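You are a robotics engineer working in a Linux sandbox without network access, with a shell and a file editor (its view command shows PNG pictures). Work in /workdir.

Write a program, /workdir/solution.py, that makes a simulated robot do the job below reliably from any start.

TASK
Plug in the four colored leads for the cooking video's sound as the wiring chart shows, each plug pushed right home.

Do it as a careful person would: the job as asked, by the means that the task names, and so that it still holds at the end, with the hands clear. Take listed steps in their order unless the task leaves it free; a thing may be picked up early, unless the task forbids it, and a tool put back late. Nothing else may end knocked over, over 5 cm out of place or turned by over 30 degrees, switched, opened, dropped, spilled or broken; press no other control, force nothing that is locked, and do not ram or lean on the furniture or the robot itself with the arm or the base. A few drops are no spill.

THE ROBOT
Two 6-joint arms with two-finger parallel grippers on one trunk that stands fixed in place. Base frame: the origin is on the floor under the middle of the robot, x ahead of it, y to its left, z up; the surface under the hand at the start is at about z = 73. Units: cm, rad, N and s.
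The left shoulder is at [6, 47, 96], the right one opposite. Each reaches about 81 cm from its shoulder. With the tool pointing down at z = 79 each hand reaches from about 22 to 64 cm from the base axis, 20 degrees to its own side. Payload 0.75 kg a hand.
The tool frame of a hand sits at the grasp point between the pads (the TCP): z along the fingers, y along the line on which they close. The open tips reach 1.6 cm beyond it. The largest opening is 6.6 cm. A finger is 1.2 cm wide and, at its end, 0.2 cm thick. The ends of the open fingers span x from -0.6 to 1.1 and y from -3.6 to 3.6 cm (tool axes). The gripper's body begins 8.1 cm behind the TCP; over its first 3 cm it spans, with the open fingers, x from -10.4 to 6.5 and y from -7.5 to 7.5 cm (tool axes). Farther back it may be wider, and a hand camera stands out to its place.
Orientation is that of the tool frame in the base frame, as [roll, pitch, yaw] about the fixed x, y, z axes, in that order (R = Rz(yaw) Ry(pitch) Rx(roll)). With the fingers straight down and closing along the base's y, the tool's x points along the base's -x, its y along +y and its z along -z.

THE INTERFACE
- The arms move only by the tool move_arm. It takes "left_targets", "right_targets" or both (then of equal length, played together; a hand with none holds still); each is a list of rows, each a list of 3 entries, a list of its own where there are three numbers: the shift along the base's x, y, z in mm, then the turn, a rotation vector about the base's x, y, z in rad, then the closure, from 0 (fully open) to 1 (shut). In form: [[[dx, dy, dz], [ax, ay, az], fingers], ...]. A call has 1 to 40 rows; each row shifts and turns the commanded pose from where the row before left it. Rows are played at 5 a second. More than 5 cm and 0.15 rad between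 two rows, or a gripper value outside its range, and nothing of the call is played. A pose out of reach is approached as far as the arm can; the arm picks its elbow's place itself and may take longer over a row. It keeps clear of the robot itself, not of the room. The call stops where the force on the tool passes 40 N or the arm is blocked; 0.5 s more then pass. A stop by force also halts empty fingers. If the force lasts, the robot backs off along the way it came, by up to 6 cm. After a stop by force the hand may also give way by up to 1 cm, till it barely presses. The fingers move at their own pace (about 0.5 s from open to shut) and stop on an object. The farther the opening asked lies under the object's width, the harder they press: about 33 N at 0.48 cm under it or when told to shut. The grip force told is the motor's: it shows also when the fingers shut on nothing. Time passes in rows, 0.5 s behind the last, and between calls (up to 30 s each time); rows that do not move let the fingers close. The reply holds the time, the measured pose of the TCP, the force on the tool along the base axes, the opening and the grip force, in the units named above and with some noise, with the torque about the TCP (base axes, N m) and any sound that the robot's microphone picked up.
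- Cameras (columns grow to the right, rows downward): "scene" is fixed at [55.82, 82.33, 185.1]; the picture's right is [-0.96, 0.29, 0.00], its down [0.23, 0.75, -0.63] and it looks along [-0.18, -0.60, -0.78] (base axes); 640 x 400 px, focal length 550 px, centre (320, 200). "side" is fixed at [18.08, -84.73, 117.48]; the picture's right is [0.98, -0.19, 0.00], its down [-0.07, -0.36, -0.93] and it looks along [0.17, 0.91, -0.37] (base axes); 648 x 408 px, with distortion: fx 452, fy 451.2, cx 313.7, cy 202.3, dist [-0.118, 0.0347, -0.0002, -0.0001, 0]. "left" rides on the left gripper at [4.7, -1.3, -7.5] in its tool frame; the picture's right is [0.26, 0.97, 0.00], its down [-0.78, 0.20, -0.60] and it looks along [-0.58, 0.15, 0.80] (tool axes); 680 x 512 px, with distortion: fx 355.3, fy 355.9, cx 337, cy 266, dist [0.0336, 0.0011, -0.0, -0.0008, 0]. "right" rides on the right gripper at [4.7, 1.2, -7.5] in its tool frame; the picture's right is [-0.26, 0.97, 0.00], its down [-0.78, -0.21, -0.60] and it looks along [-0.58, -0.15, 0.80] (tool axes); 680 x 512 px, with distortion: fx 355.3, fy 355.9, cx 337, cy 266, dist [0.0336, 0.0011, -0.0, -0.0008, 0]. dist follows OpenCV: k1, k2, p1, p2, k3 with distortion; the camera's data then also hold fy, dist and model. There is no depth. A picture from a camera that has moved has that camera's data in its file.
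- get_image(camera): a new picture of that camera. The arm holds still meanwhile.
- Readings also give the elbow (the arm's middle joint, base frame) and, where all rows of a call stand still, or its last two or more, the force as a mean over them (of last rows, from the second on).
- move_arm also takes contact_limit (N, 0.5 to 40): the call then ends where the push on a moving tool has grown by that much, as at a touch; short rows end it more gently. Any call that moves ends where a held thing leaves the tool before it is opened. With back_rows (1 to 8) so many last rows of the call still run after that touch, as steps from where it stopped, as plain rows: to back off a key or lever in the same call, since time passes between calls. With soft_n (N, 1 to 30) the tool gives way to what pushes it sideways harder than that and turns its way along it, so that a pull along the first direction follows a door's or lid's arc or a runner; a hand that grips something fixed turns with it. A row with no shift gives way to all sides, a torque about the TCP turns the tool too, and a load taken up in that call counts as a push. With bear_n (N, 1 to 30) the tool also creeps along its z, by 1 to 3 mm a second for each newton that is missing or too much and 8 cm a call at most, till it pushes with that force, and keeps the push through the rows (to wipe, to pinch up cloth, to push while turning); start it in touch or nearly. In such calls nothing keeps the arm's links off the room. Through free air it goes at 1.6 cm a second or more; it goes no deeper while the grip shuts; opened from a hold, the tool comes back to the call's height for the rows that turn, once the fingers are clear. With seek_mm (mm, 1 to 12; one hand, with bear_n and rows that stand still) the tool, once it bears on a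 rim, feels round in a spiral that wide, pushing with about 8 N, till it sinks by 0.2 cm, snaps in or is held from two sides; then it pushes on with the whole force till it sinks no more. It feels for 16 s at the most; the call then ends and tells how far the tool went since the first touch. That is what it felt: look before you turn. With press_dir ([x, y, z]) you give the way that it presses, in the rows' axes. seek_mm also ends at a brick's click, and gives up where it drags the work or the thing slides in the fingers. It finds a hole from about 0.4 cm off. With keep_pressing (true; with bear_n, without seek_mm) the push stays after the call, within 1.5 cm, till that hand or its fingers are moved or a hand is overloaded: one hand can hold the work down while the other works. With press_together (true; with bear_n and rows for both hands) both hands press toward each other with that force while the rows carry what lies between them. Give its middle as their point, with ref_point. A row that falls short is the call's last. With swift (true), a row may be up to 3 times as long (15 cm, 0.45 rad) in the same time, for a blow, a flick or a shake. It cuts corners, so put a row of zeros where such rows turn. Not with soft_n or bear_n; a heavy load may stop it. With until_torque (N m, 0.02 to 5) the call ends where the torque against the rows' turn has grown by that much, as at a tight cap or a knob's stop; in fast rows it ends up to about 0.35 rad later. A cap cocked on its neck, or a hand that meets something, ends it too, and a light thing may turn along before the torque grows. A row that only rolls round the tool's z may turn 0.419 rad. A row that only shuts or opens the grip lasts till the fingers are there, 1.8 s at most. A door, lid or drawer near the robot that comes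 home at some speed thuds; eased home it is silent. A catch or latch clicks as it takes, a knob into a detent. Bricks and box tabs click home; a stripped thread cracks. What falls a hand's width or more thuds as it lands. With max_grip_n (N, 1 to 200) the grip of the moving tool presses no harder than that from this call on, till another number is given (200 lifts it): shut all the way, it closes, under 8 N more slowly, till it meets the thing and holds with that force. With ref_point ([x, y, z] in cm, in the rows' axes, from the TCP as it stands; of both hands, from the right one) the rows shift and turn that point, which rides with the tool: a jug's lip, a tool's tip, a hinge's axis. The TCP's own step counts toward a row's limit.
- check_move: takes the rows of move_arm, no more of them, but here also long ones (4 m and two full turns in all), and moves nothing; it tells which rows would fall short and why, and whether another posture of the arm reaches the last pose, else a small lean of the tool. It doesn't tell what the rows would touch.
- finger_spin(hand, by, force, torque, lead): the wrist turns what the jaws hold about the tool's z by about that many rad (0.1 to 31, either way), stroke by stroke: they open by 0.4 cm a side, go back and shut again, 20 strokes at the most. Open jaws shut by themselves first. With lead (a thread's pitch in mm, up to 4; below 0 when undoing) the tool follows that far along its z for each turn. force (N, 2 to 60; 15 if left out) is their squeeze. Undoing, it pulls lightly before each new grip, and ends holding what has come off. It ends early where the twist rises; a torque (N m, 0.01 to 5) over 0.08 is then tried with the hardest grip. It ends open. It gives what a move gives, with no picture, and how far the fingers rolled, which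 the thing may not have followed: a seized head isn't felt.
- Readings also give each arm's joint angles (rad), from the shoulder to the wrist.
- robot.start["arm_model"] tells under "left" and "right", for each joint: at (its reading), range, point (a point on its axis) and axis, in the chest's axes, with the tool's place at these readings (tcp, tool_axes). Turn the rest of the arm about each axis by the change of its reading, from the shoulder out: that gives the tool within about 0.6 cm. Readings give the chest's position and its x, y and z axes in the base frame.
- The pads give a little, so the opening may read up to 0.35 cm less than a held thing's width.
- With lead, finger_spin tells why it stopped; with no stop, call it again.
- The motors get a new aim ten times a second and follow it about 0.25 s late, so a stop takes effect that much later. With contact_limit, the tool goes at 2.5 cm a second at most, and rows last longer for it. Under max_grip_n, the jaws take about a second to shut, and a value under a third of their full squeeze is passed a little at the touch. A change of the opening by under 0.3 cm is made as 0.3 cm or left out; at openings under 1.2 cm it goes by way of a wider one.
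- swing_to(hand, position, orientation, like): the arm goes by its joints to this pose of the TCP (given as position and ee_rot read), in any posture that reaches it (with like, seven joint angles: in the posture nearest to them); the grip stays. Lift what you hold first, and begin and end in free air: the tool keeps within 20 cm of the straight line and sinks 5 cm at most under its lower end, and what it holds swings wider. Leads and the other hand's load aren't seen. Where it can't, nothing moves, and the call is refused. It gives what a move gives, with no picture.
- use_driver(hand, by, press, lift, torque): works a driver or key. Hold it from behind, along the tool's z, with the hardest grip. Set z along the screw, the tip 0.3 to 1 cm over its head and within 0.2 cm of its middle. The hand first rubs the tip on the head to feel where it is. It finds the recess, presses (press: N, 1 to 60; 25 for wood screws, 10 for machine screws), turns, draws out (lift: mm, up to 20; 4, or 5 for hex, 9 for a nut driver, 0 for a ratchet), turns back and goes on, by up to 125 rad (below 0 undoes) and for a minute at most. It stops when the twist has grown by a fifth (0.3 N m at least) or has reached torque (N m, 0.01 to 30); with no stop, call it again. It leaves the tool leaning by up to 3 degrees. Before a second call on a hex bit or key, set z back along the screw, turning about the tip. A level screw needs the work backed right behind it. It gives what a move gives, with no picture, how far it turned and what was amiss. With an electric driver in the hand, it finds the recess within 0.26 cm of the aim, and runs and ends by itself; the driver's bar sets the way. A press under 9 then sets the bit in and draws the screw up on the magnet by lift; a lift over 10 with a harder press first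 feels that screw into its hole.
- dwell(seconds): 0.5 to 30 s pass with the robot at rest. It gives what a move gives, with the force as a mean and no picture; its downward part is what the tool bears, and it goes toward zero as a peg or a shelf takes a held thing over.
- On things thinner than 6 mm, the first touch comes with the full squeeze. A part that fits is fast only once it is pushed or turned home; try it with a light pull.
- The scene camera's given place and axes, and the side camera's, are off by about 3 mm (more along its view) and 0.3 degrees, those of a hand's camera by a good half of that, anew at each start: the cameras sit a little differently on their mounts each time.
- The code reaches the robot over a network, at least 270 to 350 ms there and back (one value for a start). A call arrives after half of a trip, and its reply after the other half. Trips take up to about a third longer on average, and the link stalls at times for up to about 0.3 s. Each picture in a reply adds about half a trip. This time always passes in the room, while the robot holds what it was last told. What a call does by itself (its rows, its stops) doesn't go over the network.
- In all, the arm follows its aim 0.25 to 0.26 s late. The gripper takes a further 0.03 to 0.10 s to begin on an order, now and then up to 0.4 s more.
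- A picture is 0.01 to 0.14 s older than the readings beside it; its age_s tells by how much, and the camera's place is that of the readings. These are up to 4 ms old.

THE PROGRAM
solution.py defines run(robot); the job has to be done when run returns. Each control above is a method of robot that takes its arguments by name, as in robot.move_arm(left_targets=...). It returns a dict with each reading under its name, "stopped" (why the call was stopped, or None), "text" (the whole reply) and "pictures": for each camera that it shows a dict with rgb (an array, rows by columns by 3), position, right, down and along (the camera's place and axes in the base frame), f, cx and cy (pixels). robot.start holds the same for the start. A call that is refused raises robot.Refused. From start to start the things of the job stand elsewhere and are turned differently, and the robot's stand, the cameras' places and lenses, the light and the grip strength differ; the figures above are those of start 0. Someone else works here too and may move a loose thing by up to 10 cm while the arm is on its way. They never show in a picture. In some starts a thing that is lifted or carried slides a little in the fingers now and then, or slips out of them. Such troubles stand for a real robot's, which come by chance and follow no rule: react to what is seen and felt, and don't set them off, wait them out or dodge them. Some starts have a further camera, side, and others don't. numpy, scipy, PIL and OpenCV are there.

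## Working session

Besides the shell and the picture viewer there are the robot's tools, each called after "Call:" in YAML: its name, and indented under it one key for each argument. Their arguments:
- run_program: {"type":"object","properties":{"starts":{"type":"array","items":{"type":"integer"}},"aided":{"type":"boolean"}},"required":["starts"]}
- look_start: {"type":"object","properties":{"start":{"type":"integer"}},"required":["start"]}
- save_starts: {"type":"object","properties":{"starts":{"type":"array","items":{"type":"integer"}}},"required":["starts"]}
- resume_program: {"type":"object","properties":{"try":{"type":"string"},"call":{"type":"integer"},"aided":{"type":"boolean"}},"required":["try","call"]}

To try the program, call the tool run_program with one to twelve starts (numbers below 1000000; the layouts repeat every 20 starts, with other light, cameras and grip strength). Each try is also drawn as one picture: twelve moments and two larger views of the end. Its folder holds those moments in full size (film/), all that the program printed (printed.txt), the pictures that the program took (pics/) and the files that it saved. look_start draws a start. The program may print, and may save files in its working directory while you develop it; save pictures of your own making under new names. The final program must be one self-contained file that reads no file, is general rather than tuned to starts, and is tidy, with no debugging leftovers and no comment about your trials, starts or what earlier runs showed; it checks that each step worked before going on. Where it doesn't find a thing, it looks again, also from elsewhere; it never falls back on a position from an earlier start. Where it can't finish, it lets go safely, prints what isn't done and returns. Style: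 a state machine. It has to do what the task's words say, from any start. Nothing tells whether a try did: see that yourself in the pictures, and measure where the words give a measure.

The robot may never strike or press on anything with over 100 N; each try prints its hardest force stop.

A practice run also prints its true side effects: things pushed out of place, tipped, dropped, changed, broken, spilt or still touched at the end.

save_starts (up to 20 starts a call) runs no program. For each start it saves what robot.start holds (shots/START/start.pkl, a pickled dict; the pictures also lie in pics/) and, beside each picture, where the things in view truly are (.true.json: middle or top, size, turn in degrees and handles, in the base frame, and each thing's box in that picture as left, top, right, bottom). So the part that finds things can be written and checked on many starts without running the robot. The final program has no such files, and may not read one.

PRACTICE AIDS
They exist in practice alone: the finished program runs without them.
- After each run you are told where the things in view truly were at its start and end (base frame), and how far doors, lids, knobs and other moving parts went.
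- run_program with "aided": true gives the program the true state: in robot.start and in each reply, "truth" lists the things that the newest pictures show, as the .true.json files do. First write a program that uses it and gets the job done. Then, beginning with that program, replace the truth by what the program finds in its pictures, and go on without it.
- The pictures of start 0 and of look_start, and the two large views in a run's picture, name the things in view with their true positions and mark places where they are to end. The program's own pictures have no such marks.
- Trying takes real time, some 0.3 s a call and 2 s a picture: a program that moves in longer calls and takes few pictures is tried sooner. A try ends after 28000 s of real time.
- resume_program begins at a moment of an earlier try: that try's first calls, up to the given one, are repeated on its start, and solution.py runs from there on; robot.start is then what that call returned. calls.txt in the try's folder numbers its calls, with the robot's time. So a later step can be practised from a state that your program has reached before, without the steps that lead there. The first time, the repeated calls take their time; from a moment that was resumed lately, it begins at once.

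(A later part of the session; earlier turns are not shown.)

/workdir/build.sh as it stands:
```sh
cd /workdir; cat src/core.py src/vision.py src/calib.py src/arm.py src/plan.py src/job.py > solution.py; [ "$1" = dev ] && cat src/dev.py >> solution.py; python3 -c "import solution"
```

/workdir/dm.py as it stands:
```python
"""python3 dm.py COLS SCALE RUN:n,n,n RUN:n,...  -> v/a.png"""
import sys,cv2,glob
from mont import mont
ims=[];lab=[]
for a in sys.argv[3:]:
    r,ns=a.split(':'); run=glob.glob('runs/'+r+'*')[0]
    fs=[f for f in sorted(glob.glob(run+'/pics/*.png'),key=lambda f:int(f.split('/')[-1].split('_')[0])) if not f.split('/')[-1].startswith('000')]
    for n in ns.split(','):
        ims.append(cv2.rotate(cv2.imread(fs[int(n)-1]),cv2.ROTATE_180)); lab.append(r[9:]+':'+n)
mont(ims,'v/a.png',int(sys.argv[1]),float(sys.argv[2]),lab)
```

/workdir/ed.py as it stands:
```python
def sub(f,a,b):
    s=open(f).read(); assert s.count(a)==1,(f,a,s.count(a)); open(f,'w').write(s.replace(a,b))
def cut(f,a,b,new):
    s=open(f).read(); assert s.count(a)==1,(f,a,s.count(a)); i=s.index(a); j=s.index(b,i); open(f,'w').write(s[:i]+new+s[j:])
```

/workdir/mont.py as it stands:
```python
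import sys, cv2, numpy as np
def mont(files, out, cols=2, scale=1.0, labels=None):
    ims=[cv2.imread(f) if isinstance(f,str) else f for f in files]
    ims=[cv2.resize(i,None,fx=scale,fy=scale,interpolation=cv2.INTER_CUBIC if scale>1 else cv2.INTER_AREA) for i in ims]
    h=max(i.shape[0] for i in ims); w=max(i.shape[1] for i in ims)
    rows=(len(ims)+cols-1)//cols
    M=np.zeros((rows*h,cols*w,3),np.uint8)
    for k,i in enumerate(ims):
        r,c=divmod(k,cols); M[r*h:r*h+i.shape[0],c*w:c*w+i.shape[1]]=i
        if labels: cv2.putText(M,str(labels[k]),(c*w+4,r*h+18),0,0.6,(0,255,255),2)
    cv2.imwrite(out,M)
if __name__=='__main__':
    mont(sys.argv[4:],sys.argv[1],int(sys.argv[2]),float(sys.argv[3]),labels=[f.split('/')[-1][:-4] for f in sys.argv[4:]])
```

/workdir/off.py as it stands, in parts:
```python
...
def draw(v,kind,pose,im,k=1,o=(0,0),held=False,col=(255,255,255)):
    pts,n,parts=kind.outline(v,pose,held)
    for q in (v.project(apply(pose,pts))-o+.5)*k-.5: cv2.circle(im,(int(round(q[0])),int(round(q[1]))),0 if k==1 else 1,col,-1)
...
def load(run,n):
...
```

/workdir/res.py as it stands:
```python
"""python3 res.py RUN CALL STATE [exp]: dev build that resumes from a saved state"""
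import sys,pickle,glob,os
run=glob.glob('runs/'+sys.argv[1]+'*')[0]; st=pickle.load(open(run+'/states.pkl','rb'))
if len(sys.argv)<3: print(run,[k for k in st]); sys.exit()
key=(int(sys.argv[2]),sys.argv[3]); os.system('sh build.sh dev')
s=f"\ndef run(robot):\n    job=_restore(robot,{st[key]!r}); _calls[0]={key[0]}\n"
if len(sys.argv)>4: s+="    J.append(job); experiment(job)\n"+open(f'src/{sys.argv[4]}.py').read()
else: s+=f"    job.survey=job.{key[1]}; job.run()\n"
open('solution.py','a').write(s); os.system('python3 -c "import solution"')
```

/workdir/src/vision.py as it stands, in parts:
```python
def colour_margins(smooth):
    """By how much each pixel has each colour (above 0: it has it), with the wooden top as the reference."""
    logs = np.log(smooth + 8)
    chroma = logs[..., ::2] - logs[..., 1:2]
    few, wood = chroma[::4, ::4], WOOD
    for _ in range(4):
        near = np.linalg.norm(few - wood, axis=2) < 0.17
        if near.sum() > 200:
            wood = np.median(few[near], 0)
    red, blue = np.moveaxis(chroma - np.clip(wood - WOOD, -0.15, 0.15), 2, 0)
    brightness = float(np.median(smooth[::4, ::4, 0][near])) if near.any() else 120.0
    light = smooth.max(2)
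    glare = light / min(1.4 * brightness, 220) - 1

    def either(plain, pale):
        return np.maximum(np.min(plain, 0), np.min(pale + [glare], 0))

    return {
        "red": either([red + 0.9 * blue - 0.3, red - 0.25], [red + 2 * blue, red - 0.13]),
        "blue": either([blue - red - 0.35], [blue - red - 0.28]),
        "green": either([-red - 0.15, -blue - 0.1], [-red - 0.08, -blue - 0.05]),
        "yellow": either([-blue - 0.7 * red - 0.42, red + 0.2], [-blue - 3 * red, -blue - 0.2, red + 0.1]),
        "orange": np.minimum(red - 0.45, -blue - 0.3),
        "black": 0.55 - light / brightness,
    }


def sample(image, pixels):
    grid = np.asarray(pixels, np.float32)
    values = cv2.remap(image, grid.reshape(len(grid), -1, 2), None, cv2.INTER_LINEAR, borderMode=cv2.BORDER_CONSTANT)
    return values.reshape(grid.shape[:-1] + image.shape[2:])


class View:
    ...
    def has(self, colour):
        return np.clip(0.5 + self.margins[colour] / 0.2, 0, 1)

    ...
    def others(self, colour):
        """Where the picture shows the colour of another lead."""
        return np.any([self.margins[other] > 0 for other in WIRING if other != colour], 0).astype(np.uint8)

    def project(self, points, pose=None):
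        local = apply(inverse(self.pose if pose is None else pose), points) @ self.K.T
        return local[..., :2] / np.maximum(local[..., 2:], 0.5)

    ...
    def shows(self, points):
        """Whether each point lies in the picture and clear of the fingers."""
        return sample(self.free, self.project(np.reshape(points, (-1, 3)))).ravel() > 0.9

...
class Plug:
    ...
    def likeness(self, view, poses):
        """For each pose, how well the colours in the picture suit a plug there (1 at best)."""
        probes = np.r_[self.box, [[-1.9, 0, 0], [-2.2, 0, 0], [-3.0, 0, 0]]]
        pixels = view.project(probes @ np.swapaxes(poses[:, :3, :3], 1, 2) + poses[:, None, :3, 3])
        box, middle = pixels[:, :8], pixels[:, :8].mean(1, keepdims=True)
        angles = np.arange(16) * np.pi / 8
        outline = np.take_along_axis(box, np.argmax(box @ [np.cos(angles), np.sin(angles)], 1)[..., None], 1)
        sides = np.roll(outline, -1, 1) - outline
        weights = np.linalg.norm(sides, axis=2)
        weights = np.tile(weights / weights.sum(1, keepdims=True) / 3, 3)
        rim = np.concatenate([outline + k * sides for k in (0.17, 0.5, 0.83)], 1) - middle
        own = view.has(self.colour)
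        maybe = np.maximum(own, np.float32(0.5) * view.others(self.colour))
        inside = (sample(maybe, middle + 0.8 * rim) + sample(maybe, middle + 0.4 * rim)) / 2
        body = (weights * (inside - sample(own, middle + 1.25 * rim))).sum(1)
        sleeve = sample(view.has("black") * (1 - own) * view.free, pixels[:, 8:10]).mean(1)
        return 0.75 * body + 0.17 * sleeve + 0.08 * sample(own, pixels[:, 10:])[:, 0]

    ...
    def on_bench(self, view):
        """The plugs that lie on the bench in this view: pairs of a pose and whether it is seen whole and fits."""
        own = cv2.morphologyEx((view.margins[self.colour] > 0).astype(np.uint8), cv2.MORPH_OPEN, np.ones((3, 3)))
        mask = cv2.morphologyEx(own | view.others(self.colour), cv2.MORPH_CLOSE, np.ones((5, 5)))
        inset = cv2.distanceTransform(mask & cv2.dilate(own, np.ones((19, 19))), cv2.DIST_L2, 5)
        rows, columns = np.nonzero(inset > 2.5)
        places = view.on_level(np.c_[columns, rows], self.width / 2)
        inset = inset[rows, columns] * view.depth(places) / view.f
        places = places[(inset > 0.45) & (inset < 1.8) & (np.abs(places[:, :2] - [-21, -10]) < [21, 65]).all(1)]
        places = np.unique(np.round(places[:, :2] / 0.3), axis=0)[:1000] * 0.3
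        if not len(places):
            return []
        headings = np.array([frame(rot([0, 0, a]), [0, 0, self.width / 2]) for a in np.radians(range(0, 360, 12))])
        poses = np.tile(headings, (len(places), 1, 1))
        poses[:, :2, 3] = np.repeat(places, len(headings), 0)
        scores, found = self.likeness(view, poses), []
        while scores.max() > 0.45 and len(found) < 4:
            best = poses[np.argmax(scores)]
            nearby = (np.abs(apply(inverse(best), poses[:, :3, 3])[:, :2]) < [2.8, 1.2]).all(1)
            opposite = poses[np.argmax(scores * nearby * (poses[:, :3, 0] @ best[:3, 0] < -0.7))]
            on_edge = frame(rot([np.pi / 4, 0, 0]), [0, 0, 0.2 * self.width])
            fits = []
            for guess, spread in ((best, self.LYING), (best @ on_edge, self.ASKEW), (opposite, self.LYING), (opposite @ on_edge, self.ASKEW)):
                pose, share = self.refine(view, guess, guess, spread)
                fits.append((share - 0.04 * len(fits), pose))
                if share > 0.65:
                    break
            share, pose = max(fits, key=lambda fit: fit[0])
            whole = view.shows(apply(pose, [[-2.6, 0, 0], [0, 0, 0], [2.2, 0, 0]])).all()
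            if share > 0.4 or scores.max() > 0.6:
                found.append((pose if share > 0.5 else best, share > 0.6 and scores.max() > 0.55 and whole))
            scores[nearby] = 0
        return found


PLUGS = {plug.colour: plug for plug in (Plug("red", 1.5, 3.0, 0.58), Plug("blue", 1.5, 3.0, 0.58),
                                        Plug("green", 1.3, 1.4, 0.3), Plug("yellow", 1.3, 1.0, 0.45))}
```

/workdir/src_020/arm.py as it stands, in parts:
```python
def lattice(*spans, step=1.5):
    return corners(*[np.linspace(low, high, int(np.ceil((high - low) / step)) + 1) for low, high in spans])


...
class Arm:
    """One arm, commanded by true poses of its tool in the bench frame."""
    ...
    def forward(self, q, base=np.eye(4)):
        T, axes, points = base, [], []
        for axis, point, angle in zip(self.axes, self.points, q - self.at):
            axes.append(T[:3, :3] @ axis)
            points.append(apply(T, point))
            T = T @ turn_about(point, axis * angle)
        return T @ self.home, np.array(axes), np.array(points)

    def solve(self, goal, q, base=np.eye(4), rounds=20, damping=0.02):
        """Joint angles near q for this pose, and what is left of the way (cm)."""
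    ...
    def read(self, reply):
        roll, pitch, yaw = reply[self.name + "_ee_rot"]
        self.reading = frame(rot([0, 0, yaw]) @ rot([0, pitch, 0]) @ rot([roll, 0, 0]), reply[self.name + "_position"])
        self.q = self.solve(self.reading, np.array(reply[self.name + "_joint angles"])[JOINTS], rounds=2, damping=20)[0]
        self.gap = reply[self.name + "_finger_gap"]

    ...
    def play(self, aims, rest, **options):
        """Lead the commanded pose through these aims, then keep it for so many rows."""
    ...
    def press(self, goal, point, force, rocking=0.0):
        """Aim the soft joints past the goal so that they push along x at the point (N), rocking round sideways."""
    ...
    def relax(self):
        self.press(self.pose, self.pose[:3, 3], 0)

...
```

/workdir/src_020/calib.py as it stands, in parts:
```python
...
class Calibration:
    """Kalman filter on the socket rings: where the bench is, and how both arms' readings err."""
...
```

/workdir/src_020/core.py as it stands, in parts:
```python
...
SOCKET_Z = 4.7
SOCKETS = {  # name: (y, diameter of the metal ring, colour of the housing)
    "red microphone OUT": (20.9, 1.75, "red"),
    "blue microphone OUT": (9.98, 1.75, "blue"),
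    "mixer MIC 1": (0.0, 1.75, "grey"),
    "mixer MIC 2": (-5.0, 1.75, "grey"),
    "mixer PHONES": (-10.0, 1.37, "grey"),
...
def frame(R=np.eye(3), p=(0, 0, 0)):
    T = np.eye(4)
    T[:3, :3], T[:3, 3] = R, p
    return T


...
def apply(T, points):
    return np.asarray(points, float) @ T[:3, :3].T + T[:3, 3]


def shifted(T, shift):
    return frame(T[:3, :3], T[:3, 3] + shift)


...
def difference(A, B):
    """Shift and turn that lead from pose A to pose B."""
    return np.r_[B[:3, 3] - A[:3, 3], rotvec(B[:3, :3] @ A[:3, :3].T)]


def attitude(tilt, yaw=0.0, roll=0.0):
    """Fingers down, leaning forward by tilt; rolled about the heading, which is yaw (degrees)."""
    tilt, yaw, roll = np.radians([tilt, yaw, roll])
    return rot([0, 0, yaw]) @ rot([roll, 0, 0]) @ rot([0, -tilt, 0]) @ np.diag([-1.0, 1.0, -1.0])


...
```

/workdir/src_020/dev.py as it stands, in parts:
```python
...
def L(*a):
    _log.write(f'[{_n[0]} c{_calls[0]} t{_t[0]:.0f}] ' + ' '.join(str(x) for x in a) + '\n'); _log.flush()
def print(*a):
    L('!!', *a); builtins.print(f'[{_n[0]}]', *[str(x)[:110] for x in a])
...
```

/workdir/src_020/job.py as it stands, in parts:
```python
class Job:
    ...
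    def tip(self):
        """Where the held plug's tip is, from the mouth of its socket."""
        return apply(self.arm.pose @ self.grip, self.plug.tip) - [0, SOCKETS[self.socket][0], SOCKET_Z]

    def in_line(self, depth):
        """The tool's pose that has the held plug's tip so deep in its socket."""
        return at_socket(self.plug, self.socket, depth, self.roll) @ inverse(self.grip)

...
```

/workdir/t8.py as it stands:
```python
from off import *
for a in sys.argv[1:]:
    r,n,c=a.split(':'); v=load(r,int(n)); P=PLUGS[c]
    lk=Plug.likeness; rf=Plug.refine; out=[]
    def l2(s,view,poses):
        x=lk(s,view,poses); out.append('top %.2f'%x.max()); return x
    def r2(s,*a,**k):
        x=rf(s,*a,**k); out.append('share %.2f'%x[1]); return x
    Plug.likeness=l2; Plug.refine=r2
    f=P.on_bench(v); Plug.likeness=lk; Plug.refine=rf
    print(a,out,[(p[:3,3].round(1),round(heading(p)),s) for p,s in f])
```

```bash
cd /workdir && python3 - <<'EOF'
from ed import *
f='src/vision.py'
sub(f,"[-red - 0.08, -blue - 0.05]","[-red - 0.08, -blue - 0.05, blue - 2 * red]")
cut(f,"        maybe = np.maximum(own,","        sleeve =",'''        inside, crossed, around = ((weights * np.mean([sample(image, middle + k * rim) for k in scales], 0)).sum(1) for image, scales in
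                                   ((own, (0.4, 0.8)), (np.float32(view.others(self.colour)), (0.4, 0.8)), (own, (1.25,))))
        body = inside + 0.5 * np.minimum(crossed, inside) - around
''')
EOF
python3 t9.py new 020 019 | sed 's/array//g' | cut -c1-1200;  python3 t8.py 020_start2:26:blue 020_start2:42:blue 020_start3:23:blue 020_start3:24:blue 020_start7:26:blue | sed 's/np\.//g;s/array//g;s/share //g'; python3 dm.py 3 0.6 020_start3:9 020_start10:9 020_start10:8
```

```text
190 [0.11 0.42 0.19 1.27 0.35 5.53] unsure 98 time 31.384840488433838
[('start10', 9, 'green', ([-15., -40.]), -6, False), ('start2', 8, 'yellow', ([-20., -67.]), -41, False), ('start3', 8, 'green', ([-13., -36.]), 15, False), ('start3', 9, 'green', ([-15., -37.]), -11, False), ('start3', 9, 'green', ([-13., -36.]), 3, False), ('start3', 9, 'yellow', ([-17., -38.]), 148, True), ('start3', 11, 'green', ([-14., -36.]), 11, False), ('start7', 8, 'yellow', ([-21., -67.]), -43, False), ('start6', 8, 'yellow', ([-21., -67.]), -27, False), ('start6', 8, 'yellow', ([-17., -31.]), 143, False), ('start6', 9, 'green', ([-16., -31.]), -47, False), ('start6', 9, 'yellow', ([-16., -31.]), 143, False), ('start9', 8, 'yellow', ([-21., -67.]), -67, False)]
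020_start2:26:blue ['top 0.65', '0.63', '0.27', '0.67', '0.32', '0.31', '0.27', '0.26'] [(([-9.9, -0.2,  0.7]), -4, True_)]
020_start2:42:blue ['top 0.72', '0.72', '0.24', '0.25', '0.17', '0.12'] [(([-9.9, -0.1,  0.8]), -5, True_), (([-13.5,   1.5,   0.8]), 132, False_)]
020_start3:23:blue ['top 0.83', '0.87', '0.77'] [(([-7.2, -7.4,  0.9]), 24, False_), (([-10.3,  -0. ,   0.9]), 23, True_)]
020_start3:24:blue ['top 0.71', '0.33', '0.33', '0.28', '0.17', '0.86'] [(([-6. , -6.9,  0.8]), -144, False_), (([-10.3,  -0. ,   0.8]), 23, True_)]
020_start7:26:blue ['top 0.76', '0.34', '0.36', '0.26', '0.90'] [(([ -4.2, -10.5,   1.3]), -36, True_)]
```

View /workdir/v/a.png

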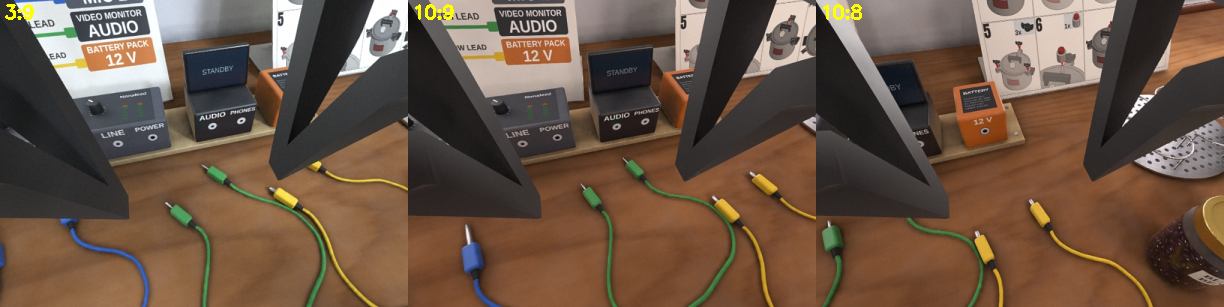

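```bash
cd /workdir && python3 t8.py 020_start3:9:yellow 020_start3:9:green 020_start3:8:green 020_start10:9:green 019_start6:9:green 019_start6:9:yellow| sed 's/np\.//g;s/array//g;s/share //g'; python3 - <<'EOF'
import sys,os; sys.path.insert(0,'/workdir'); os.chdir('/workdir')
from off import *
v=load('020_start3',9); ims=[]
u=v.project([[-15,-37,0.6]])[0].astype(int); o=np.maximum(u-[70,70],0)
for c in ('yellow','green'):
    im=cv2.resize(v.rgb[o[1]:o[1]+140,o[0]:o[0]+140,::-1],None,fx=3,fy=3,interpolation=2)
    for p,s in PLUGS[c].on_bench(v): draw(v,PLUGS[c],p,im,3,o)
    ims+=[im,cv2.cvtColor(cv2.resize((v.has(c)[o[1]:o[1]+140,o[0]:o[0]+140]*255).astype(np.uint8),None,fx=3,fy=3),8)]
mont(ims,'v/a.png',4,0.8,['']*4)
EOF
```

```text
020_start3:9:yellow ['top 0.78', '0.90', '0.67', '0.39', '0.47', '0.28', '0.35', '0.36', '0.48', '0.34', '0.33'] [(([-12.4, -36.5,   0.6]), 34, True_), (([-17.2, -38.1,   0.6]), -177, True_), (([ -8.7, -43.2,   0.6]), 108, False_), (([-13.2, -35.7,   0.6]), 60, False_)]
020_start3:9:green ['top 1.00', '1.00', '0.93', '0.42', '0.37', '0.46', '0.63', '0.59', '0.60', '0.34', '0.46'] [(([-11.2, -21.9,   0.6]), 37, True_), (([ -6.3, -28.3,   0.6]), 37, True_), (([-15.2, -37.5,   0.8]), 26, False_), (([-12.7, -35.9,   0.6]), 40, False_)]
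020_start3:8:green ['top 0.91', '0.72', '0.50', '0.66'] [(([-11.2, -21.9,   0.7]), 37, False_), (([-12.8, -35.8,   0.9]), 52, False_)]
020_start10:9:green ['top 1.00', '0.97', '0.99', '0.59', '0.59', '0.49', '0.61'] [(([ -9. , -23.2,   0.7]), 23, True_), (([ -5.9, -30.6,   0.6]), 22, True_), (([-15.2, -40.1,   0.6]), 16, False_)]
019_start6:9:green ['top 0.90', '0.94', '0.92', '0.37', '0.43', '0.28', '0.31', '0.25', '0.30', '0.15', '0.11'] [(([ -7.2, -19.4,   0.6]), 35, True_), (([-12.4, -13.4,   0.7]), 33, True_), (([-16.5, -30.6,   0.6]), -12, False_)]
019_start6:9:yellow ['top 0.79', '0.67', '0.85', '0.33', '0.34', '0.39', '0.39', '0.41', '0.41', '0.53', '0.47'] [(([ -9.8, -43.1,   0.7]), -10, False_), (([ -8.6, -35.1,   0.7]), -11, True_), (([-16.2, -30.6,   0.6]), 132, False_)]
```

View /workdir/v/a.png

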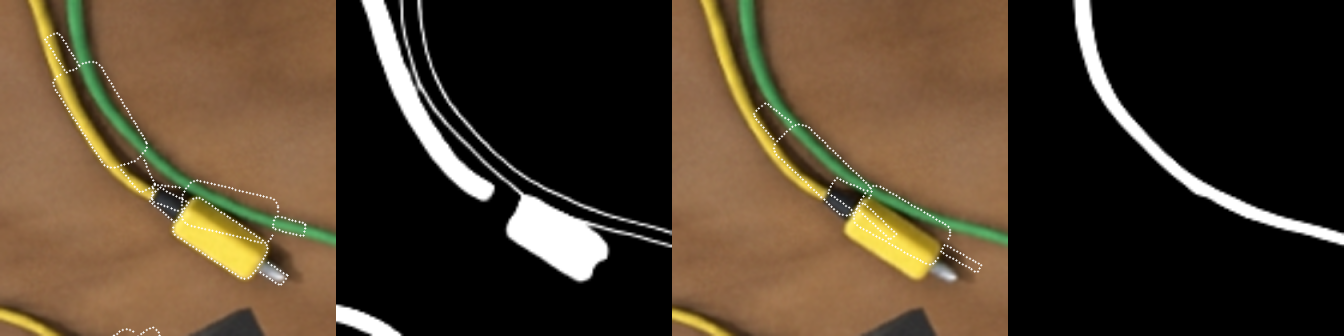

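```bash
cd /workdir && python3 - <<'EOF'
from ed import *
f='src/vision.py'
cut(f,"            whole = view.shows(","            scores[nearby] = 0",'''            pose = pose if share > 0.5 else best
            body = view.project(apply(pose, lattice((-1.3, 1.3), (-0.45, 0.45), (0, 0), step=0.15)))
            coloured, crossed = sample(own, body).mean(), sample(view.others(self.colour), body).mean()
            whole = view.shows(apply(pose, [[-2.6, 0, 0], [0, 0, 0], [2.2, 0, 0]])).all()
            if coloured > 0.5 or (share > 0.7 and coloured > 0.3):
                found.append((pose, share > 0.6 and scores.max() > 0.55 and coloured + crossed > 0.88 and whole))
''')
sub(f,"[-21, -10]) < [21, 65]","[-21, -10]) < [21, 52]")
sub(f,"while scores.max() > 0.45 and len(found) < 4:","while scores.max() > 0.5 and len(found) < 4:")
EOF
python3 t9.py new 020 019 | sed 's/array//g' | cut -c1-1200;  python3 t8.py 020_start2:26:blue 020_start2:42:blue 020_start3:23:blue 020_start3:24:blue 020_start7:26:blue 020_start2:13:red 020_start7:54:yellow| sed 's/np\.//g;s/array//g;s/share //g'
```

```text
190 [0.11 0.42 0.19 1.27 0.35 5.53] unsure 105 time 29.44238805770874
[]
020_start2:26:blue ['top 0.65', '0.63', '0.27', '0.67', '0.32', '0.31', '0.27', '0.26'] [(([-9.9, -0.2,  0.7]), -4, True_), (([-12.3,   1.2,   0.8]), -168, False_)]
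020_start2:42:blue ['top 0.72', '0.72', '0.24', '0.25', '0.17', '0.12'] [(([-9.9, -0.1,  0.8]), -5, True_)]
020_start3:23:blue ['top 0.83', '0.87', '0.77'] [(([-7.2, -7.4,  0.9]), 24, False_), (([-10.3,  -0. ,   0.9]), 23, True_)]
020_start3:24:blue ['top 0.71', '0.33', '0.33', '0.28', '0.17', '0.86'] [(([-6. , -6.9,  0.8]), -144, False_), (([-10.3,  -0. ,   0.8]), 23, True_)]
020_start7:26:blue ['top 0.76', '0.34', '0.36', '0.26', '0.90'] [(([ -4.2, -10.5,   1.3]), -36, True_)]
020_start2:13:red ['top 0.83', '0.86', '0.83'] [(([-9.3, 18. ,  0.9]), 31, False_), (([-13.3,  24.9,   0.8]), 31, True_)]
020_start7:54:yellow ['top 0.71', '0.89'] [(([-11.4, -40.8,   0.8]), -33, True_)]
```

```bash
cd /workdir && grep -E '^\[(2[6-9]|3[01]) ' runs/020_start5/log.txt | cut -c1-330; python3 dm.py 4 0.55 020_start5:26,27,29,30
```

```text
[26 c97 t185]    way in (0, np.True_)
[27 c105 t197]    grip True [-0.01 -0.26  1.56] pitch 0.2 share 0.80 ring False gap 1.39 tip [-14.3  -14.82  -3.7 ]
[27 c106 t201]   align roll 0
[28 c109 t204]    grip True [ 0.05 -0.22  1.45] pitch 0.2 share 0.92 ring True gap 1.39 tip [-2.58 -1.11 -0.63]
[28 c115 t217]    seek from [-0.18 -0.06 -0.07] to [ 1.94 -0.02 -0.11] calls 1
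[29 c116 t217]    grip True [ 0.1  -0.26  1.37] pitch -0.4 share 0.89 ring False gap 1.39 tip [ 1.85 -0.03 -0.03]
[30 c132 t265]    grip True [ 0.2  -0.28  1.34] pitch 0.2 share 0.89 ring False gap 1.39 tip [ 1.72 -0.04 -0.02]
[30 c132 t265]    push 12:1.18(31,1.2) 15:1.18(31,1.2) 18:1.18(30,1.0) 21:1.17(28,1.0) 24:1.16(27,1.0) 27:1.17(28,1.3) 30:1.15(25,1.4) 33:1.14(25,1.5) 36:1.13(26,1.9) 39:1.11(27,1.8) 42:1.10(34,2.2) 45:1.13(0,2.5)S 43:1.08(31,2.6) 46:1.11(0,2.7)S to [ 1.72 -0.04 -0.02]
[31 c136 t271]    short blue microphone OUT 1.15 share 0.86
[31 c136 t271] !! regrip blue microphone OUT
[31 c150 t307]    push 12:1.04(14,0.5) 15:0.95(20,0.1) 18:0.79(18,0.1) 21:0.48(22,0.2) 21:0.18(19,0.4) 21:-0.07(22,0.3)* 24:-0.10(27,0.4)* to [ 3.07 -0.03  0.03]
```

View /workdir/v/a.png

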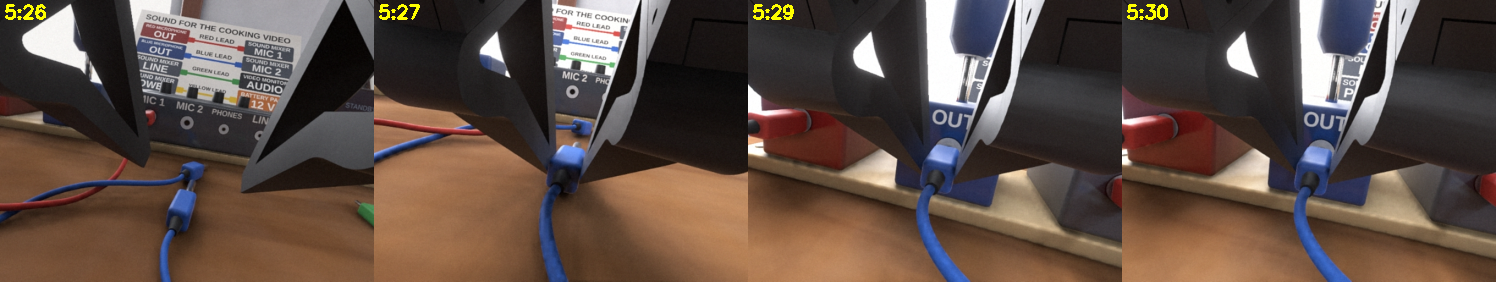

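```bash
cd /workdir && cat > src/e2.py <<'EOF'

def experiment(job):
    arm = job.arm; r = arm.robot.start
    L(r['text'][:900]); L(arm.bias, arm.slack * 1e3)
    def rep(tag): L(tag, job.tip, arm.wrench.round(1), difference(arm.reading, arm.aim))
    arm.read(r); rep('start')
    arm.play([], 4); rep('still')
    arm.relax(); rep('relax')
    s = arm.play([shifted(arm.aim, [1.5, 0, 0])], 0, contact_limit=1.5); rep('touch ' + str(s))
    arm.play([], 4); rep('still')
    arm.relax(); rep('relax')
    arm.press(job.in_line(job.tip[0]), [1, SOCKETS[job.socket][0], SOCKET_Z], 12, 2); rep('12')
EOF
python3 res.py 020_start5 116 push e2
```

```text
(no output)
```

Call:
resume_program:
  try: "020_start5"
  call: 115

```text
start 5: the program ran to its end; ended at 229 s after 6 calls; force stops 0; side effects: av blue lead b is still touched; picture: runs/021_start5/film.png
truly, at the start (base frame, cm): red lead middle [25.7, 17.0, 73.4]; red plug middle [36.7, 23.3, 73.7], turned -78.0 degrees; red plug middle [38.3, 15.4, 73.7], turned -79.0 degrees; blue lead middle [24.7, 1.2, 73.3]; blue plug middle [37.4, 3.1, 73.7], turned -101.0 degrees; blue plug middle [36.0, -4.8, 73.7], turned -100.0 degrees; green lead middle [26.4, -26.2, 73.3]; green plug middle [38.3, -24.3, 73.6], turned -100.0 degrees; green plug middle [36.8, -32.2, 73.6], turned -100.0 degrees; yellow lead middle [31.4, -43.9, 73.3]; yellow plug middle [43.1, -42.0, 73.6], turned -101.0 degrees; yellow plug middle [41.5, -49.9, 73.6], turned -101.0 degrees; first mixer knob middle [52.0, -2.2, 81.4], turned to 0.0 degrees (shut 0.0, open 270.0); second mixer knob middle [52.0, -6.2, 81.4], turned to 0.0 degrees (shut 0.0, open 270.0); mixer phones knob middle [52.0, -10.1, 81.4], turned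 to 0.0 degrees (shut 0.0, open 270.0); mixer line knob middle [52.0, -14.1, 81.4], turned to 0.0 degrees (shut 0.0, open 270.0)
truly, at the end (base frame, cm): red lead middle [35.7, 11.1, 74.8]; red plug middle [47.3, 20.0, 77.6], turned -90.0 degrees; red plug middle [47.3, -1.0, 77.6], turned -90.0 degrees; blue lead middle [35.2, 1.3, 74.6]; blue plug middle [41.5, -7.4, 73.8], turned -123.0 degrees; blue plug middle [46.1, 9.1, 77.6], turned -91.0 degrees; green lead middle [26.4, -26.2, 73.3]; green plug middle [38.3, -24.3, 73.6], turned -100.0 degrees; green plug middle [36.8, -32.2, 73.6], turned -100.0 degrees; yellow lead middle [31.4, -43.9, 73.3]; yellow plug middle [43.1, -42.0, 73.6], turned -101.0 degrees; yellow plug middle [41.5, -49.9, 73.6], turned -101.0 degrees; first mixer knob middle [52.0, -2.2, 81.4], turned to 0.0 degrees (shut 0.0, open 270.0); second mixer knob middle [52.0, -6.2, 81.4], turned to 0.0 degrees (shut 0.0, open 270.0); mixer phones knob middle [52.0, -10.1, 81.4], turned to 0.0 degrees (shut 0.0, open 270.0); mixer line knob middle [52.0, -14.1, 81.4], turned to 0.0 degrees (shut 0.0, open 270.0)
truly, parts that move: first mixer knob turns from 0 (shut) to 270 (open) degrees: 0 at the start, 0 to 0 on the way, 0 at the end; second mixer knob turns from 0 (shut) to 270 (open) degrees: 0 at the start, 0 to 0 on the way, 0 at the end; mixer phones knob turns from 0 (shut) to 270 (open) degrees: 0 at the start, 0 to 0 on the way, 0 at the end; mixer line knob turns from 0 (shut) to 270 (open) degrees: 0 at the start, 0 to 0 on the way, 0 at the end
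```

```bash
cd /workdir && cut -d']' -f2- runs/021*/log.txt | cut -c1-900
```

```text
 time_s: 217.0





left_finger_gap: 1.39
left_grip_force: 32.9







right_finger_gap: 6.6
right_grip_force: 0.0





, [0.0, 1.0, 0.0], [0.0, 0.0, 1.0]]
st
 [-1.16  0.72  0.84  0.01  0.    0.01] [-4.5 12.5 -6.5  1.2 -0.6 -3.5]
 start [ 1.82 -0.02 -0.01] [ 0.6 -0.3  0.8  0.   0.  -0. ] [ 0.03 -0.01 -0.02  0.    0.    0.  ]
 still [ 1.82 -0.02 -0.01] [ 1.1 -0.5  0.8 -0.   0.  -0. ] [ 0.03 -0.01 -0.02  0.    0.    0.  ]
 relax [1.72 0.11 0.05] [ 16.7 -16.3 -16.   -0.2   0.1  -0.2] [-0.41  0.26  1.05 -0.   -0.    0.02]
    stop stopped in row 1 (left hand): the force on the tool changed by as much as was asked; the commanded p
 touch stopped in row 1 (left hand): the force on the tool changed by as much as was asked; the commanded pose now lies on the row's line, as far along as the tool got [1.73 0.09 0.03] [ 2.1 -0.9 -1.7  0.   0.   0.1] [0. 0. 0. 0. 0. 0.]
 still [1.73 0.08 0.03] [ 1.  -1.4 -2.  -0.  -0.   0.1] [ 0.  0.  0. -0.  0.  0.]
 relax [1.69 0.08 0.04] [ 20.5 -17.5 -20.8  -0.2  -0.4   0.1] [-0.47  0.36  1.11  0.    0.    0.02]
 12 [1.71 0.06 0.08] [  9.2 -17.  -20.   -0.1  -0.3  -0.1] [ 2.18  2.37  1.91 -0.   -0.02  0.07]
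```

```bash
cd /workdir && python3 - <<'EOF'
import pickle,numpy as np
np.set_printoptions(precision=2,suppress=True,linewidth=220)
m=pickle.load(open('runs/020_start5/moves.pkl','rb'))
i=[k for k,x in enumerate(m) if x[9][0]<-1.0][:1][0]
for k in range(i-16,i+8):
    x=m[k]; print(k,x[4][:3],'dq',((x[4]-x[1])*1e3).round()[:3],'err',((x[3]-x[4])*1e3).round()[:3],'sl',(x[5]*1e3).round()[:3],'b',x[9][:3],'F',x[8][:3].round())
EOF
```

```text
39 [1.07 0.84 1.29] dq [-0. -0. -2.] err [-1. -6.  7.] sl [ -5. -12.   7.] b [-0.23  0.12  0.34] F [ 0. -1. -3.]
40 [1.06 0.81 1.33] dq [-17. -38.  42.] err [-1.  2.  6.] sl [ -5. -12.   7.] b [-0.43  0.43 -0.09] F [ 4. -9. -3.]
41 [1.04 0.81 1.32] dq [-14.   6.  -8.] err [ 3.  5. -5.] sl [-5. 12. -7.] b [-0.44  0.31 -0.19] F [-4.  7.  1.]
42 [1.04 0.82 1.3 ] dq [ -2.  12. -17.] err [-3.  1. -3.] sl [-5. 12. -7.] b [-0.26  0.35 -0.12] F [-6.  7.  2.]
43 [1.03 0.83 1.29] dq [-13.   8. -18.] err [ 2. -0. -0.] sl [-5. 12. -7.] b [-0.34  0.28 -0.11] F [-6.  8.  2.]
44 [1.02 0.84 1.27] dq [ -3.   8. -18.] err [-1. -2.  5.] sl [-5. 12. -7.] b [-0.34  0.36 -0.16] F [-6.  9.  2.]
45 [1.   0.75 1.23] dq [  45. -147.   88.] err [3. 4. 8.] sl [  5. -12.   7.] b [-0.63  0.76 -0.74] F [  6. -10.  -3.]
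46 [1.24 0.62 1.76] dq [ 242. -127.  527.] err [ -4.  15. -10.] sl [ 5. 12. -7.] b [-0.48  1.   -1.34] F [ 1. -1.  2.]
47 [1.31 0.49 1.8 ] dq [  65. -134.   42.] err [  2.   0. -10.] sl [  5. -12.   7.] b [-0.52  0.66 -1.09] F [ 3. -7. -3.]
48 [1.33 0.88 1.26] dq [  23.  386. -537.] err [ 1. -7.  4.] sl [ 5. 12. -7.] b [-0.5   0.44 -0.75] F [-1.  8.  2.]
49 [1.33 0.85 1.32] dq [ -2. -30.  51.] err [-1. -1.  3.] sl [ -5. -12.   7.] b [-0.4   0.64 -0.73] F [  2. -10.  -4.]
50 [1.28 0.91 1.25] dq [-53.  66. -63.] err [ 1.  5. -6.] sl [-5. 12. -7.] b [-0.43  0.44 -0.81] F [-3.  9.  2.]
51 [1.28 0.93 1.25] dq [-0. 17. -7.] err [ 1.  5. -3.] sl [ 5. 12. -7.] b [-0.43  0.56 -0.99] F [-1.  6.  2.]
52 [1.28 0.96 1.23] dq [ -0.  27. -11.] err [ 1. -3.  2.] sl [ 5. 12. -7.] b [-0.48  0.42 -0.86] F [-1.  9.  3.]
53 [1.28 0.97 1.23] dq [ 1. 11. -6.] err [ 0. -0.  4.] sl [ 5. 12. -7.] b [-0.54  0.54 -0.97] F [-1.  6.  4.]
54 [1.28 0.97 1.24] dq [1. 4. 8.] err [-0.  3. -6.] sl [ 4. 12.  7.] b [-0.56  0.44 -1.  ] F [ 1. -1.  2.]
55 [1.38 0.9  1.38] dq [103. -71. 148.] err [ 13. -54.  38.] sl [  5. -12.   7.] b [-1.29  0.72  0.8 ] F [ 2. -9. -5.]
56 [1.08 0.69 1.7 ] dq [-297. -212.  316.] err [ 1.  6. -6.] sl [-5. 12. -7.] b [-1.37  0.77  0.55] F [-3.  1.  2.]
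57 [1.08 0.69 1.7 ] dq [-1.  5.  2.] err [ 2.  1. -7.] sl [ 5. 12. -7.] b [-1.27  0.59  0.72] F [-5.  6.  2.]
58 [1.08 0.7  1.69] dq [  0.   4. -10.] err [ 2. -3.  3.] sl [ 5. 12. -7.] b [-1.32  0.55  0.8 ] F [-3.  7.  3.]
59 [1.07 0.67 1.72] dq [-15. -31.  35.] err [-4. -1.  5.] sl [ -5. -12.   7.] b [-1.28  0.82  0.67] F [ 2. -7. -4.]
60 [1.05 0.67 1.72] dq [-18.   4.  -1.] err [ 1.  2. -8.] sl [-5. 12. -7.] b [-1.19  0.56  0.81] F [-4.  6.  2.]
61 [1.04 0.68 1.7 ] dq [ -8.   6. -19.] err [-1.  1. -1.] sl [-5. 12. -7.] b [-1.15  0.61  0.76] F [-4.  4.  3.]
62 [1.03 0.68 1.7 ] dq [-9.  5. -9.] err [-1.  1. -2.] sl [-5. 12. -7.] b [-1.09  0.65  0.77] F [-3.  6.  2.]
```

```bash
cd /workdir && sed -n '102,106p' runs/020_start5/calls.txt; cat > src/e2.py <<'EOF'

def experiment(job):
    r = job.arm.robot.start
    L(' | '.join(l for l in r['text'].split('\n') if l.strip())[:1200]); L(list(r)); L(job.arm.range)
EOF
python3 res.py 020_start5 116 push e2
```

```text
102 192.7 s move_arm
103 194.0 s move_arm
104 196.6 s move_arm
105 196.9 s get_image
106 201.3 s move_arm
```

Call:
resume_program:
  try: "020_start5"
  call: 104

```text
start 5: the program ran to its end; ended at 197 s after 0 calls; force stops 0; side effects: av blue lead b is still touched; picture: runs/022_start5/film.png
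truly, at the start (base frame, cm): red lead middle [25.7, 17.0, 73.4]; red plug middle [36.7, 23.3, 73.7], turned -78.0 degrees; red plug middle [38.3, 15.4, 73.7], turned -79.0 degrees; blue lead middle [24.7, 1.2, 73.3]; blue plug middle [37.4, 3.1, 73.7], turned -101.0 degrees; blue plug middle [36.0, -4.8, 73.7], turned -100.0 degrees; green lead middle [26.4, -26.2, 73.3]; green plug middle [38.3, -24.3, 73.6], turned -100.0 degrees; green plug middle [36.8, -32.2, 73.6], turned -100.0 degrees; yellow lead middle [31.4, -43.9, 73.3]; yellow plug middle [43.1, -42.0, 73.6], turned -101.0 degrees; yellow plug middle [41.5, -49.9, 73.6], turned -101.0 degrees; first mixer knob middle [52.0, -2.2, 81.4], turned to 0.0 degrees (shut 0.0, open 270.0); second mixer knob middle [52.0, -6.2, 81.4], turned to 0.0 degrees (shut 0.0, open 270.0); mixer phones knob middle [52.0, -10.1, 81.4], turned to 0.0 degrees (shut 0.0, open 270.0); mixer line knob middle [52.0, -14.1, 81.4], turned to 0.0 degrees (shut 0.0, open 270.0)
truly, at the end (base frame, cm): red lead middle [35.7, 10.7, 74.8]; red plug middle [47.3, 20.0, 77.6], turned -90.0 degrees; red plug middle [47.3, -1.0, 77.6], turned -89.0 degrees; blue lead middle [26.0, -0.9, 73.5]; blue plug middle [41.7, -7.6, 73.8], turned -118.0 degrees; blue plug middle [29.9, -5.1, 73.9], turned -103.0 degrees; green lead middle [26.4, -26.2, 73.3]; green plug middle [38.3, -24.3, 73.6], turned -100.0 degrees; green plug middle [36.8, -32.2, 73.6], turned -100.0 degrees; yellow lead middle [31.4, -43.9, 73.3]; yellow plug middle [43.1, -42.0, 73.6], turned -101.0 degrees; yellow plug middle [41.5, -49.9, 73.6], turned -101.0 degrees; second mixer knob middle [52.0, -6.2, 81.4], turned to 0.0 degrees (shut 0.0, open 270.0);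 first mixer knob middle [52.0, -2.2, 81.4], turned to 0.0 degrees (shut 0.0, open 270.0); mixer phones knob middle [52.0, -10.1, 81.4], turned to 0.0 degrees (shut 0.0, open 270.0); mixer line knob middle [52.0, -14.1, 81.4], turned to 0.0 degrees (shut 0.0, open 270.0)
truly, parts that move: first mixer knob turns from 0 (shut) to 270 (open) degrees: 0 at the start, 0 to 0 on the way, 0 at the end; second mixer knob turns from 0 (shut) to 270 (open) degrees: 0 at the start, 0 to 0 on the way, 0 at the end; mixer phones knob turns from 0 (shut) to 270 (open) degrees: 0 at the start, 0 to 0 on the way, 0 at the end; mixer line knob turns from 0 (shut) to 270 (open) degrees: 0 at the start, 0 to 0 on the way, 0 at the end
```

```bash
cd /workdir && cut -d']' -f2- runs/022*/log.txt | cut -c1-1300
```

```text
 time_s: 196.6 | left_position: [28.29, -4.51, 75.23] | left_ee_rot: [3.142, 0.717, 2.95] | left_wrist_force: [2.9, -9.3, -4.8] | left_ft_torque: [0.0, 0.06, -0.11] | left_finger_gap: 1.39 | left_grip_force: 33.3 | left_joint angles: [1.381, 0.902, 0.0, 1.382, -0.981, 0.824, 1.871] | left_elbow: [11.09, 20.31, 109.9] | left hand out of reach, approached as far as the arm can: row 8 (row 8: the arm would meet the robot's body; short by 0.8 cm and 0.0 rad) | right_position: [28.3, -35.98, 100.13] | right_ee_rot: [-3.121, 0.113, -3.129] | right_wrist_force: [-0.4, -0.7, -0.1] | right_ft_torque: [0.04, 0.0, 0.01] | right_finger_gap: 6.6 | right_grip_force: 0.2 | right_joint angles: [0.518, -0.403, 0.0, 2.175, -0.077, 1.285, 0.524] | right_elbow: [0.49, -50.09, 125.91] | left joints allow a turn about the tool's z of: [0.175, -0.698] | chest position: [0.01, 0.01, 96.0] | chest axes: [[1.0, 0.0, 0.0], [0.0, 1.0, 0.0], [0.0, 0.0, 1.0]]
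 ['stopped', 'text', 'time_s', 'left_position', 'left_ee_rot', 'left_wrist_force', 'left_ft_torque', 'left_finger_gap', 'left_grip_force', 'left_joint angles', 'left_elbow', 'left hand out of reach, approached as far as the arm can', 'right_position', 'right_ee_rot', 'right_wrist_force', 'right_ft_torque', 'right_finger_gap', 'right_grip_force', 'right_joint angles', 'right_elbow', "left joints allow a turn about the tool's z of", 'chest position', 'chest axes', 'pictures', 'arm_model']
 [[-3.05  3.05]




]
```

```bash
cd /workdir && cat src/core.py src/vision.py src/calib.py src/arm.py > solution.py && cat >> solution.py <<'EOF'

import pickle
def run(robot):
    out=[]
    for name,side in (('left',1),('right',-1)):
      arm=Arm(robot,name,Calibration())
      for z in ((75,82,92,102) if side==1 else (75,92)):
        for tilt in (0,20,41):
            for y in ((-18,-12,-6,0,6,12,20) if side==1 else (-12,0,12)):
                goals=[frame(attitude(tilt),[46-k,y*side,z]) for k in range(28)]
                rows=[];p=arm.reading
                for g in [frame(attitude(tilt),[44,20*side,z])]+goals:
                    d=difference(p,g); rows.append([list(d[:3]*10),list(d[3:]),0.0]); p=g
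                r=robot.check_move(**{name+'_targets':rows})
                out.append((name,z,tilt,y,r['text']))
    pickle.dump((out,{k:v for k,v in robot.start.items() if k!='pictures'}),open('chk.pkl','wb'))
EOF
```

```text
(no output)
```

Call:
run_program:
  starts: [5]

```text
start 5: the program ran to its end; ended at 40 s after 102 calls; force stops 0; side effects: none; picture: runs/023_start5/film.png
truly, at the start (base frame, cm): red lead middle [25.7, 17.0, 73.4]; red plug middle [36.7, 23.3, 73.7], turned -78.0 degrees; red plug middle [38.3, 15.4, 73.7], turned -79.0 degrees; blue lead middle [24.7, 1.2, 73.3]; blue plug middle [37.4, 3.1, 73.7], turned -101.0 degrees; blue plug middle [36.0, -4.8, 73.7], turned -100.0 degrees; green lead middle [26.4, -26.2, 73.3]; green plug middle [38.3, -24.3, 73.6], turned -100.0 degrees; green plug middle [36.8, -32.2, 73.6], turned -100.0 degrees; yellow lead middle [31.4, -43.9, 73.3]; yellow plug middle [43.1, -42.0, 73.6], turned -101.0 degrees; yellow plug middle [41.5, -49.9, 73.6], turned -101.0 degrees; first mixer knob middle [52.0, -2.2, 81.4], turned to 0.0 degrees (shut 0.0, open 270.0); second mixer knob middle [52.0, -6.2, 81.4], turned to 0.0 degrees (shut 0.0, open 270.0); mixer phones knob middle [52.0, -10.1, 81.4], turned to 0.0 degrees (shut 0.0, open 270.0); mixer line knob middle [52.0, -14.1, 81.4], turned to 0.0 degrees (shut 0.0, open 270.0)
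truly, at the end (base frame, cm): red lead middle [25.7, 17.0, 73.4]; red plug middle [36.7, 23.3, 73.7], turned -78.0 degrees; red plug middle [38.3, 15.4, 73.7], turned -79.0 degrees; blue lead middle [24.7, 1.2, 73.3]; blue plug middle [37.4, 3.1, 73.7], turned -101.0 degrees; blue plug middle [36.0, -4.8, 73.7], turned -100.0 degrees; green lead middle [26.4, -26.2, 73.3]; green plug middle [38.3, -24.3, 73.6], turned -100.0 degrees; green plug middle [36.8, -32.2, 73.6], turned -100.0 degrees; yellow lead middle [31.4, -43.9, 73.3]; yellow plug middle [43.1, -42.0, 73.6], turned -101.0 degrees; yellow plug middle [41.5, -49.9, 73.6], turned -101.0 degrees; first mixer knob middle [52.0, -2.2, 81.4], turned to 0.0 degrees (shut 0.0, open 270.0); second mixer knob middle [52.0, -6.2, 81.4], turned to 0.0 degrees (shut 0.0, open 270.0); mixer phones knob middle [52.0, -10.1, 81.4], turned to 0.0 degrees (shut 0.0, open 270.0); mixer line knob middle [52.0, -14.1, 81.4], turned to 0.0 degrees (shut 0.0, open 270.0)
truly, parts that move: first mixer knob turns from 0 (shut) to 270 (open) degrees: 0 at the start, 0 to 0 on the way, 0 at the end; second mixer knob turns from 0 (shut) to 270 (open) degrees: 0 at the start, 0 to 0 on the way, 0 at the end; mixer phones knob turns from 0 (shut) to 270 (open) degrees: 0 at the start, 0 to 0 on the way, 0 at the end; mixer line knob turns from 0 (shut) to 270 (open) degrees: 0 at the start, 0 to 0 on the way, 0 at the end
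```

```bash
cd /workdir && python3 -c "
import pickle,glob
o,s=pickle.load(open(glob.glob('runs/023*')[0]+'/chk.pkl','rb'))
for k in (2,16,17): print(o[k][:4],o[k][4][:700])"
```

```text
('left', 75, 0, -6) left hand would fall short: row 2, 3, 4, 5, 6, 7, 8, 9, 10, 11, 12, 25, 26, 27, 28, 29 (row 2: joint 2 at its end (1 is at the shoulder); short by 7.2 cm and 0.0 rad; no clear posture reaches the last pose from here)
('left', 75, 41, -6) left hand would fall short: row 21, 22, 23, 24, 25, 26, 27, 28, 29 (row 21: the arm would meet the robot's body; short by 1.2 cm and 0.0 rad; no clear posture reaches the last pose from here)
('left', 75, 41, 0) left hand would fall short: row 21, 22, 23, 24, 25, 26, 27, 28, 29 (row 21: the arm would meet the robot's body; short by 1.2 cm and 0.0 rad; no clear posture reaches the last pose from here)
```

```bash
cd /workdir && cat > a8.py <<'EOF'
from off import *
import re
o,s=pickle.load(open(glob.glob('runs/023*')[0]+'/chk.pkl','rb'))
s['pictures']=pickle.load(open('shots/5/start.pkl','rb'))['pictures']
class R: start=s
arms={n:Arm(R,n,Calibration()) for n in('left','right')}
print(arms['left'].range.T, arms['left'].points)
for name,z,tilt,y,t in o:
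    m=re.search(r'short: row ([\d, ]+)\((.*?);',t); a=arms[name]
    if not m: continue
    rows=[int(x) for x in m[1].replace(',',' ').split()]
    if rows[-1]!=29: continue
    k=29
    while k-1 in rows: k-=1
    x=46-(k-2)+1
    if x>45: continue
    q,e=a.solve(frame(attitude(tilt),[x,y*a.side,z]),np.array([.8,.4,1.7,0,.9,.8]),rounds=60)
    P=a.forward(q)[2]
    print(name[0],z,tilt,y,'x',x,q[:3],'elbow',P[2].round(),'wrist',P[4].round(),m[2][7:30] if rows[0]==k else '..')
EOF
python3 a8.py | cut -c1-140 | awk 'NR<10 || NR%2==0' | head -60
```

```text
[[-3.05 -1.82  0.03 -3.05 -1.83 -3.05]
 [ 3.05  1.22  3.11  3.05  2.2   3.05]] [[  6.    47.    91.19]
 [  6.    47.    96.  ]
 [ 20.66  22.91 107.85]
 [ 30.53   6.69 114.11]
 [ 35.47  -1.43 117.24]
 [ 35.32  -1.21 106.77]]
l 75 0 -6 x 24 [1.24 1.   0.98] elbow [ 15.  20. 107.] wrist [24. -6. 95.] ..
l 75 0 0 x 24 [1.2  0.81 1.38] elbow [ 15.  23. 112.] wrist [24. -0. 95.] ..
l 75 0 6 x 24 [1.16 0.67 1.67] elbow [ 15.  26. 116.] wrist [24.  6. 95.]  the arm would meet the
l 75 0 20 x 24 [0.98 0.42 2.21] elbow [ 16.  32. 121.] wrist [24. 20. 95.]  the arm would meet the
l 75 20 0 x 27 [1.28 0.8  1.45] elbow [ 13.  22. 113.] wrist [20. -0. 94.]  the arm would meet the
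l 75 20 12 x 27 [1.19 0.55 1.99] elbow [ 14.  28. 118.] wrist [20. 12. 94.]  the arm would meet the
l 75 41 -6 x 28 [1.4  1.02 1.13] elbow [ 11.  19. 107.] wrist [15. -6. 90.]  the arm would meet the
l 75 41 6 x 28 [1.36 0.73 1.79] elbow [ 11.  23. 114.] wrist [15.  6. 90.]  the arm would meet the
l 75 41 20 x 28 [1.25 0.53 2.34] elbow [ 12.  28. 119.] wrist [15. 20. 90.]  the arm would meet the
l 82 41 -6 x 20 [1.55 0.85 1.21] elbow [  6.  20. 111.] wrist [ 7. -6. 97.]  the arm would meet the
l 82 41 6 x 20 [1.55 0.53 1.85] elbow [  6.  27. 119.] wrist [ 7.  6. 97.]  the arm would meet the
l 82 41 20 x 20 [1.54 0.25 2.41] elbow [  6.  34. 124.] wrist [ 7. 20. 97.]  the arm would meet the
r 75 20 12 x 27 [1.19 0.55 1.99] elbow [ 14. -28. 118.] wrist [ 20. -12.  94.]  the arm would meet the
r 75 41 12 x 30 [1.27 0.64 2.02] elbow [ 13. -25. 117.] wrist [ 17. -12.  90.]  the arm would meet the
r 92 20 12 x 45 [0.83 0.47 1.41] elbow [ 19. -33. 120.] wrist [ 38. -12. 111.] the arm would meet the 
```

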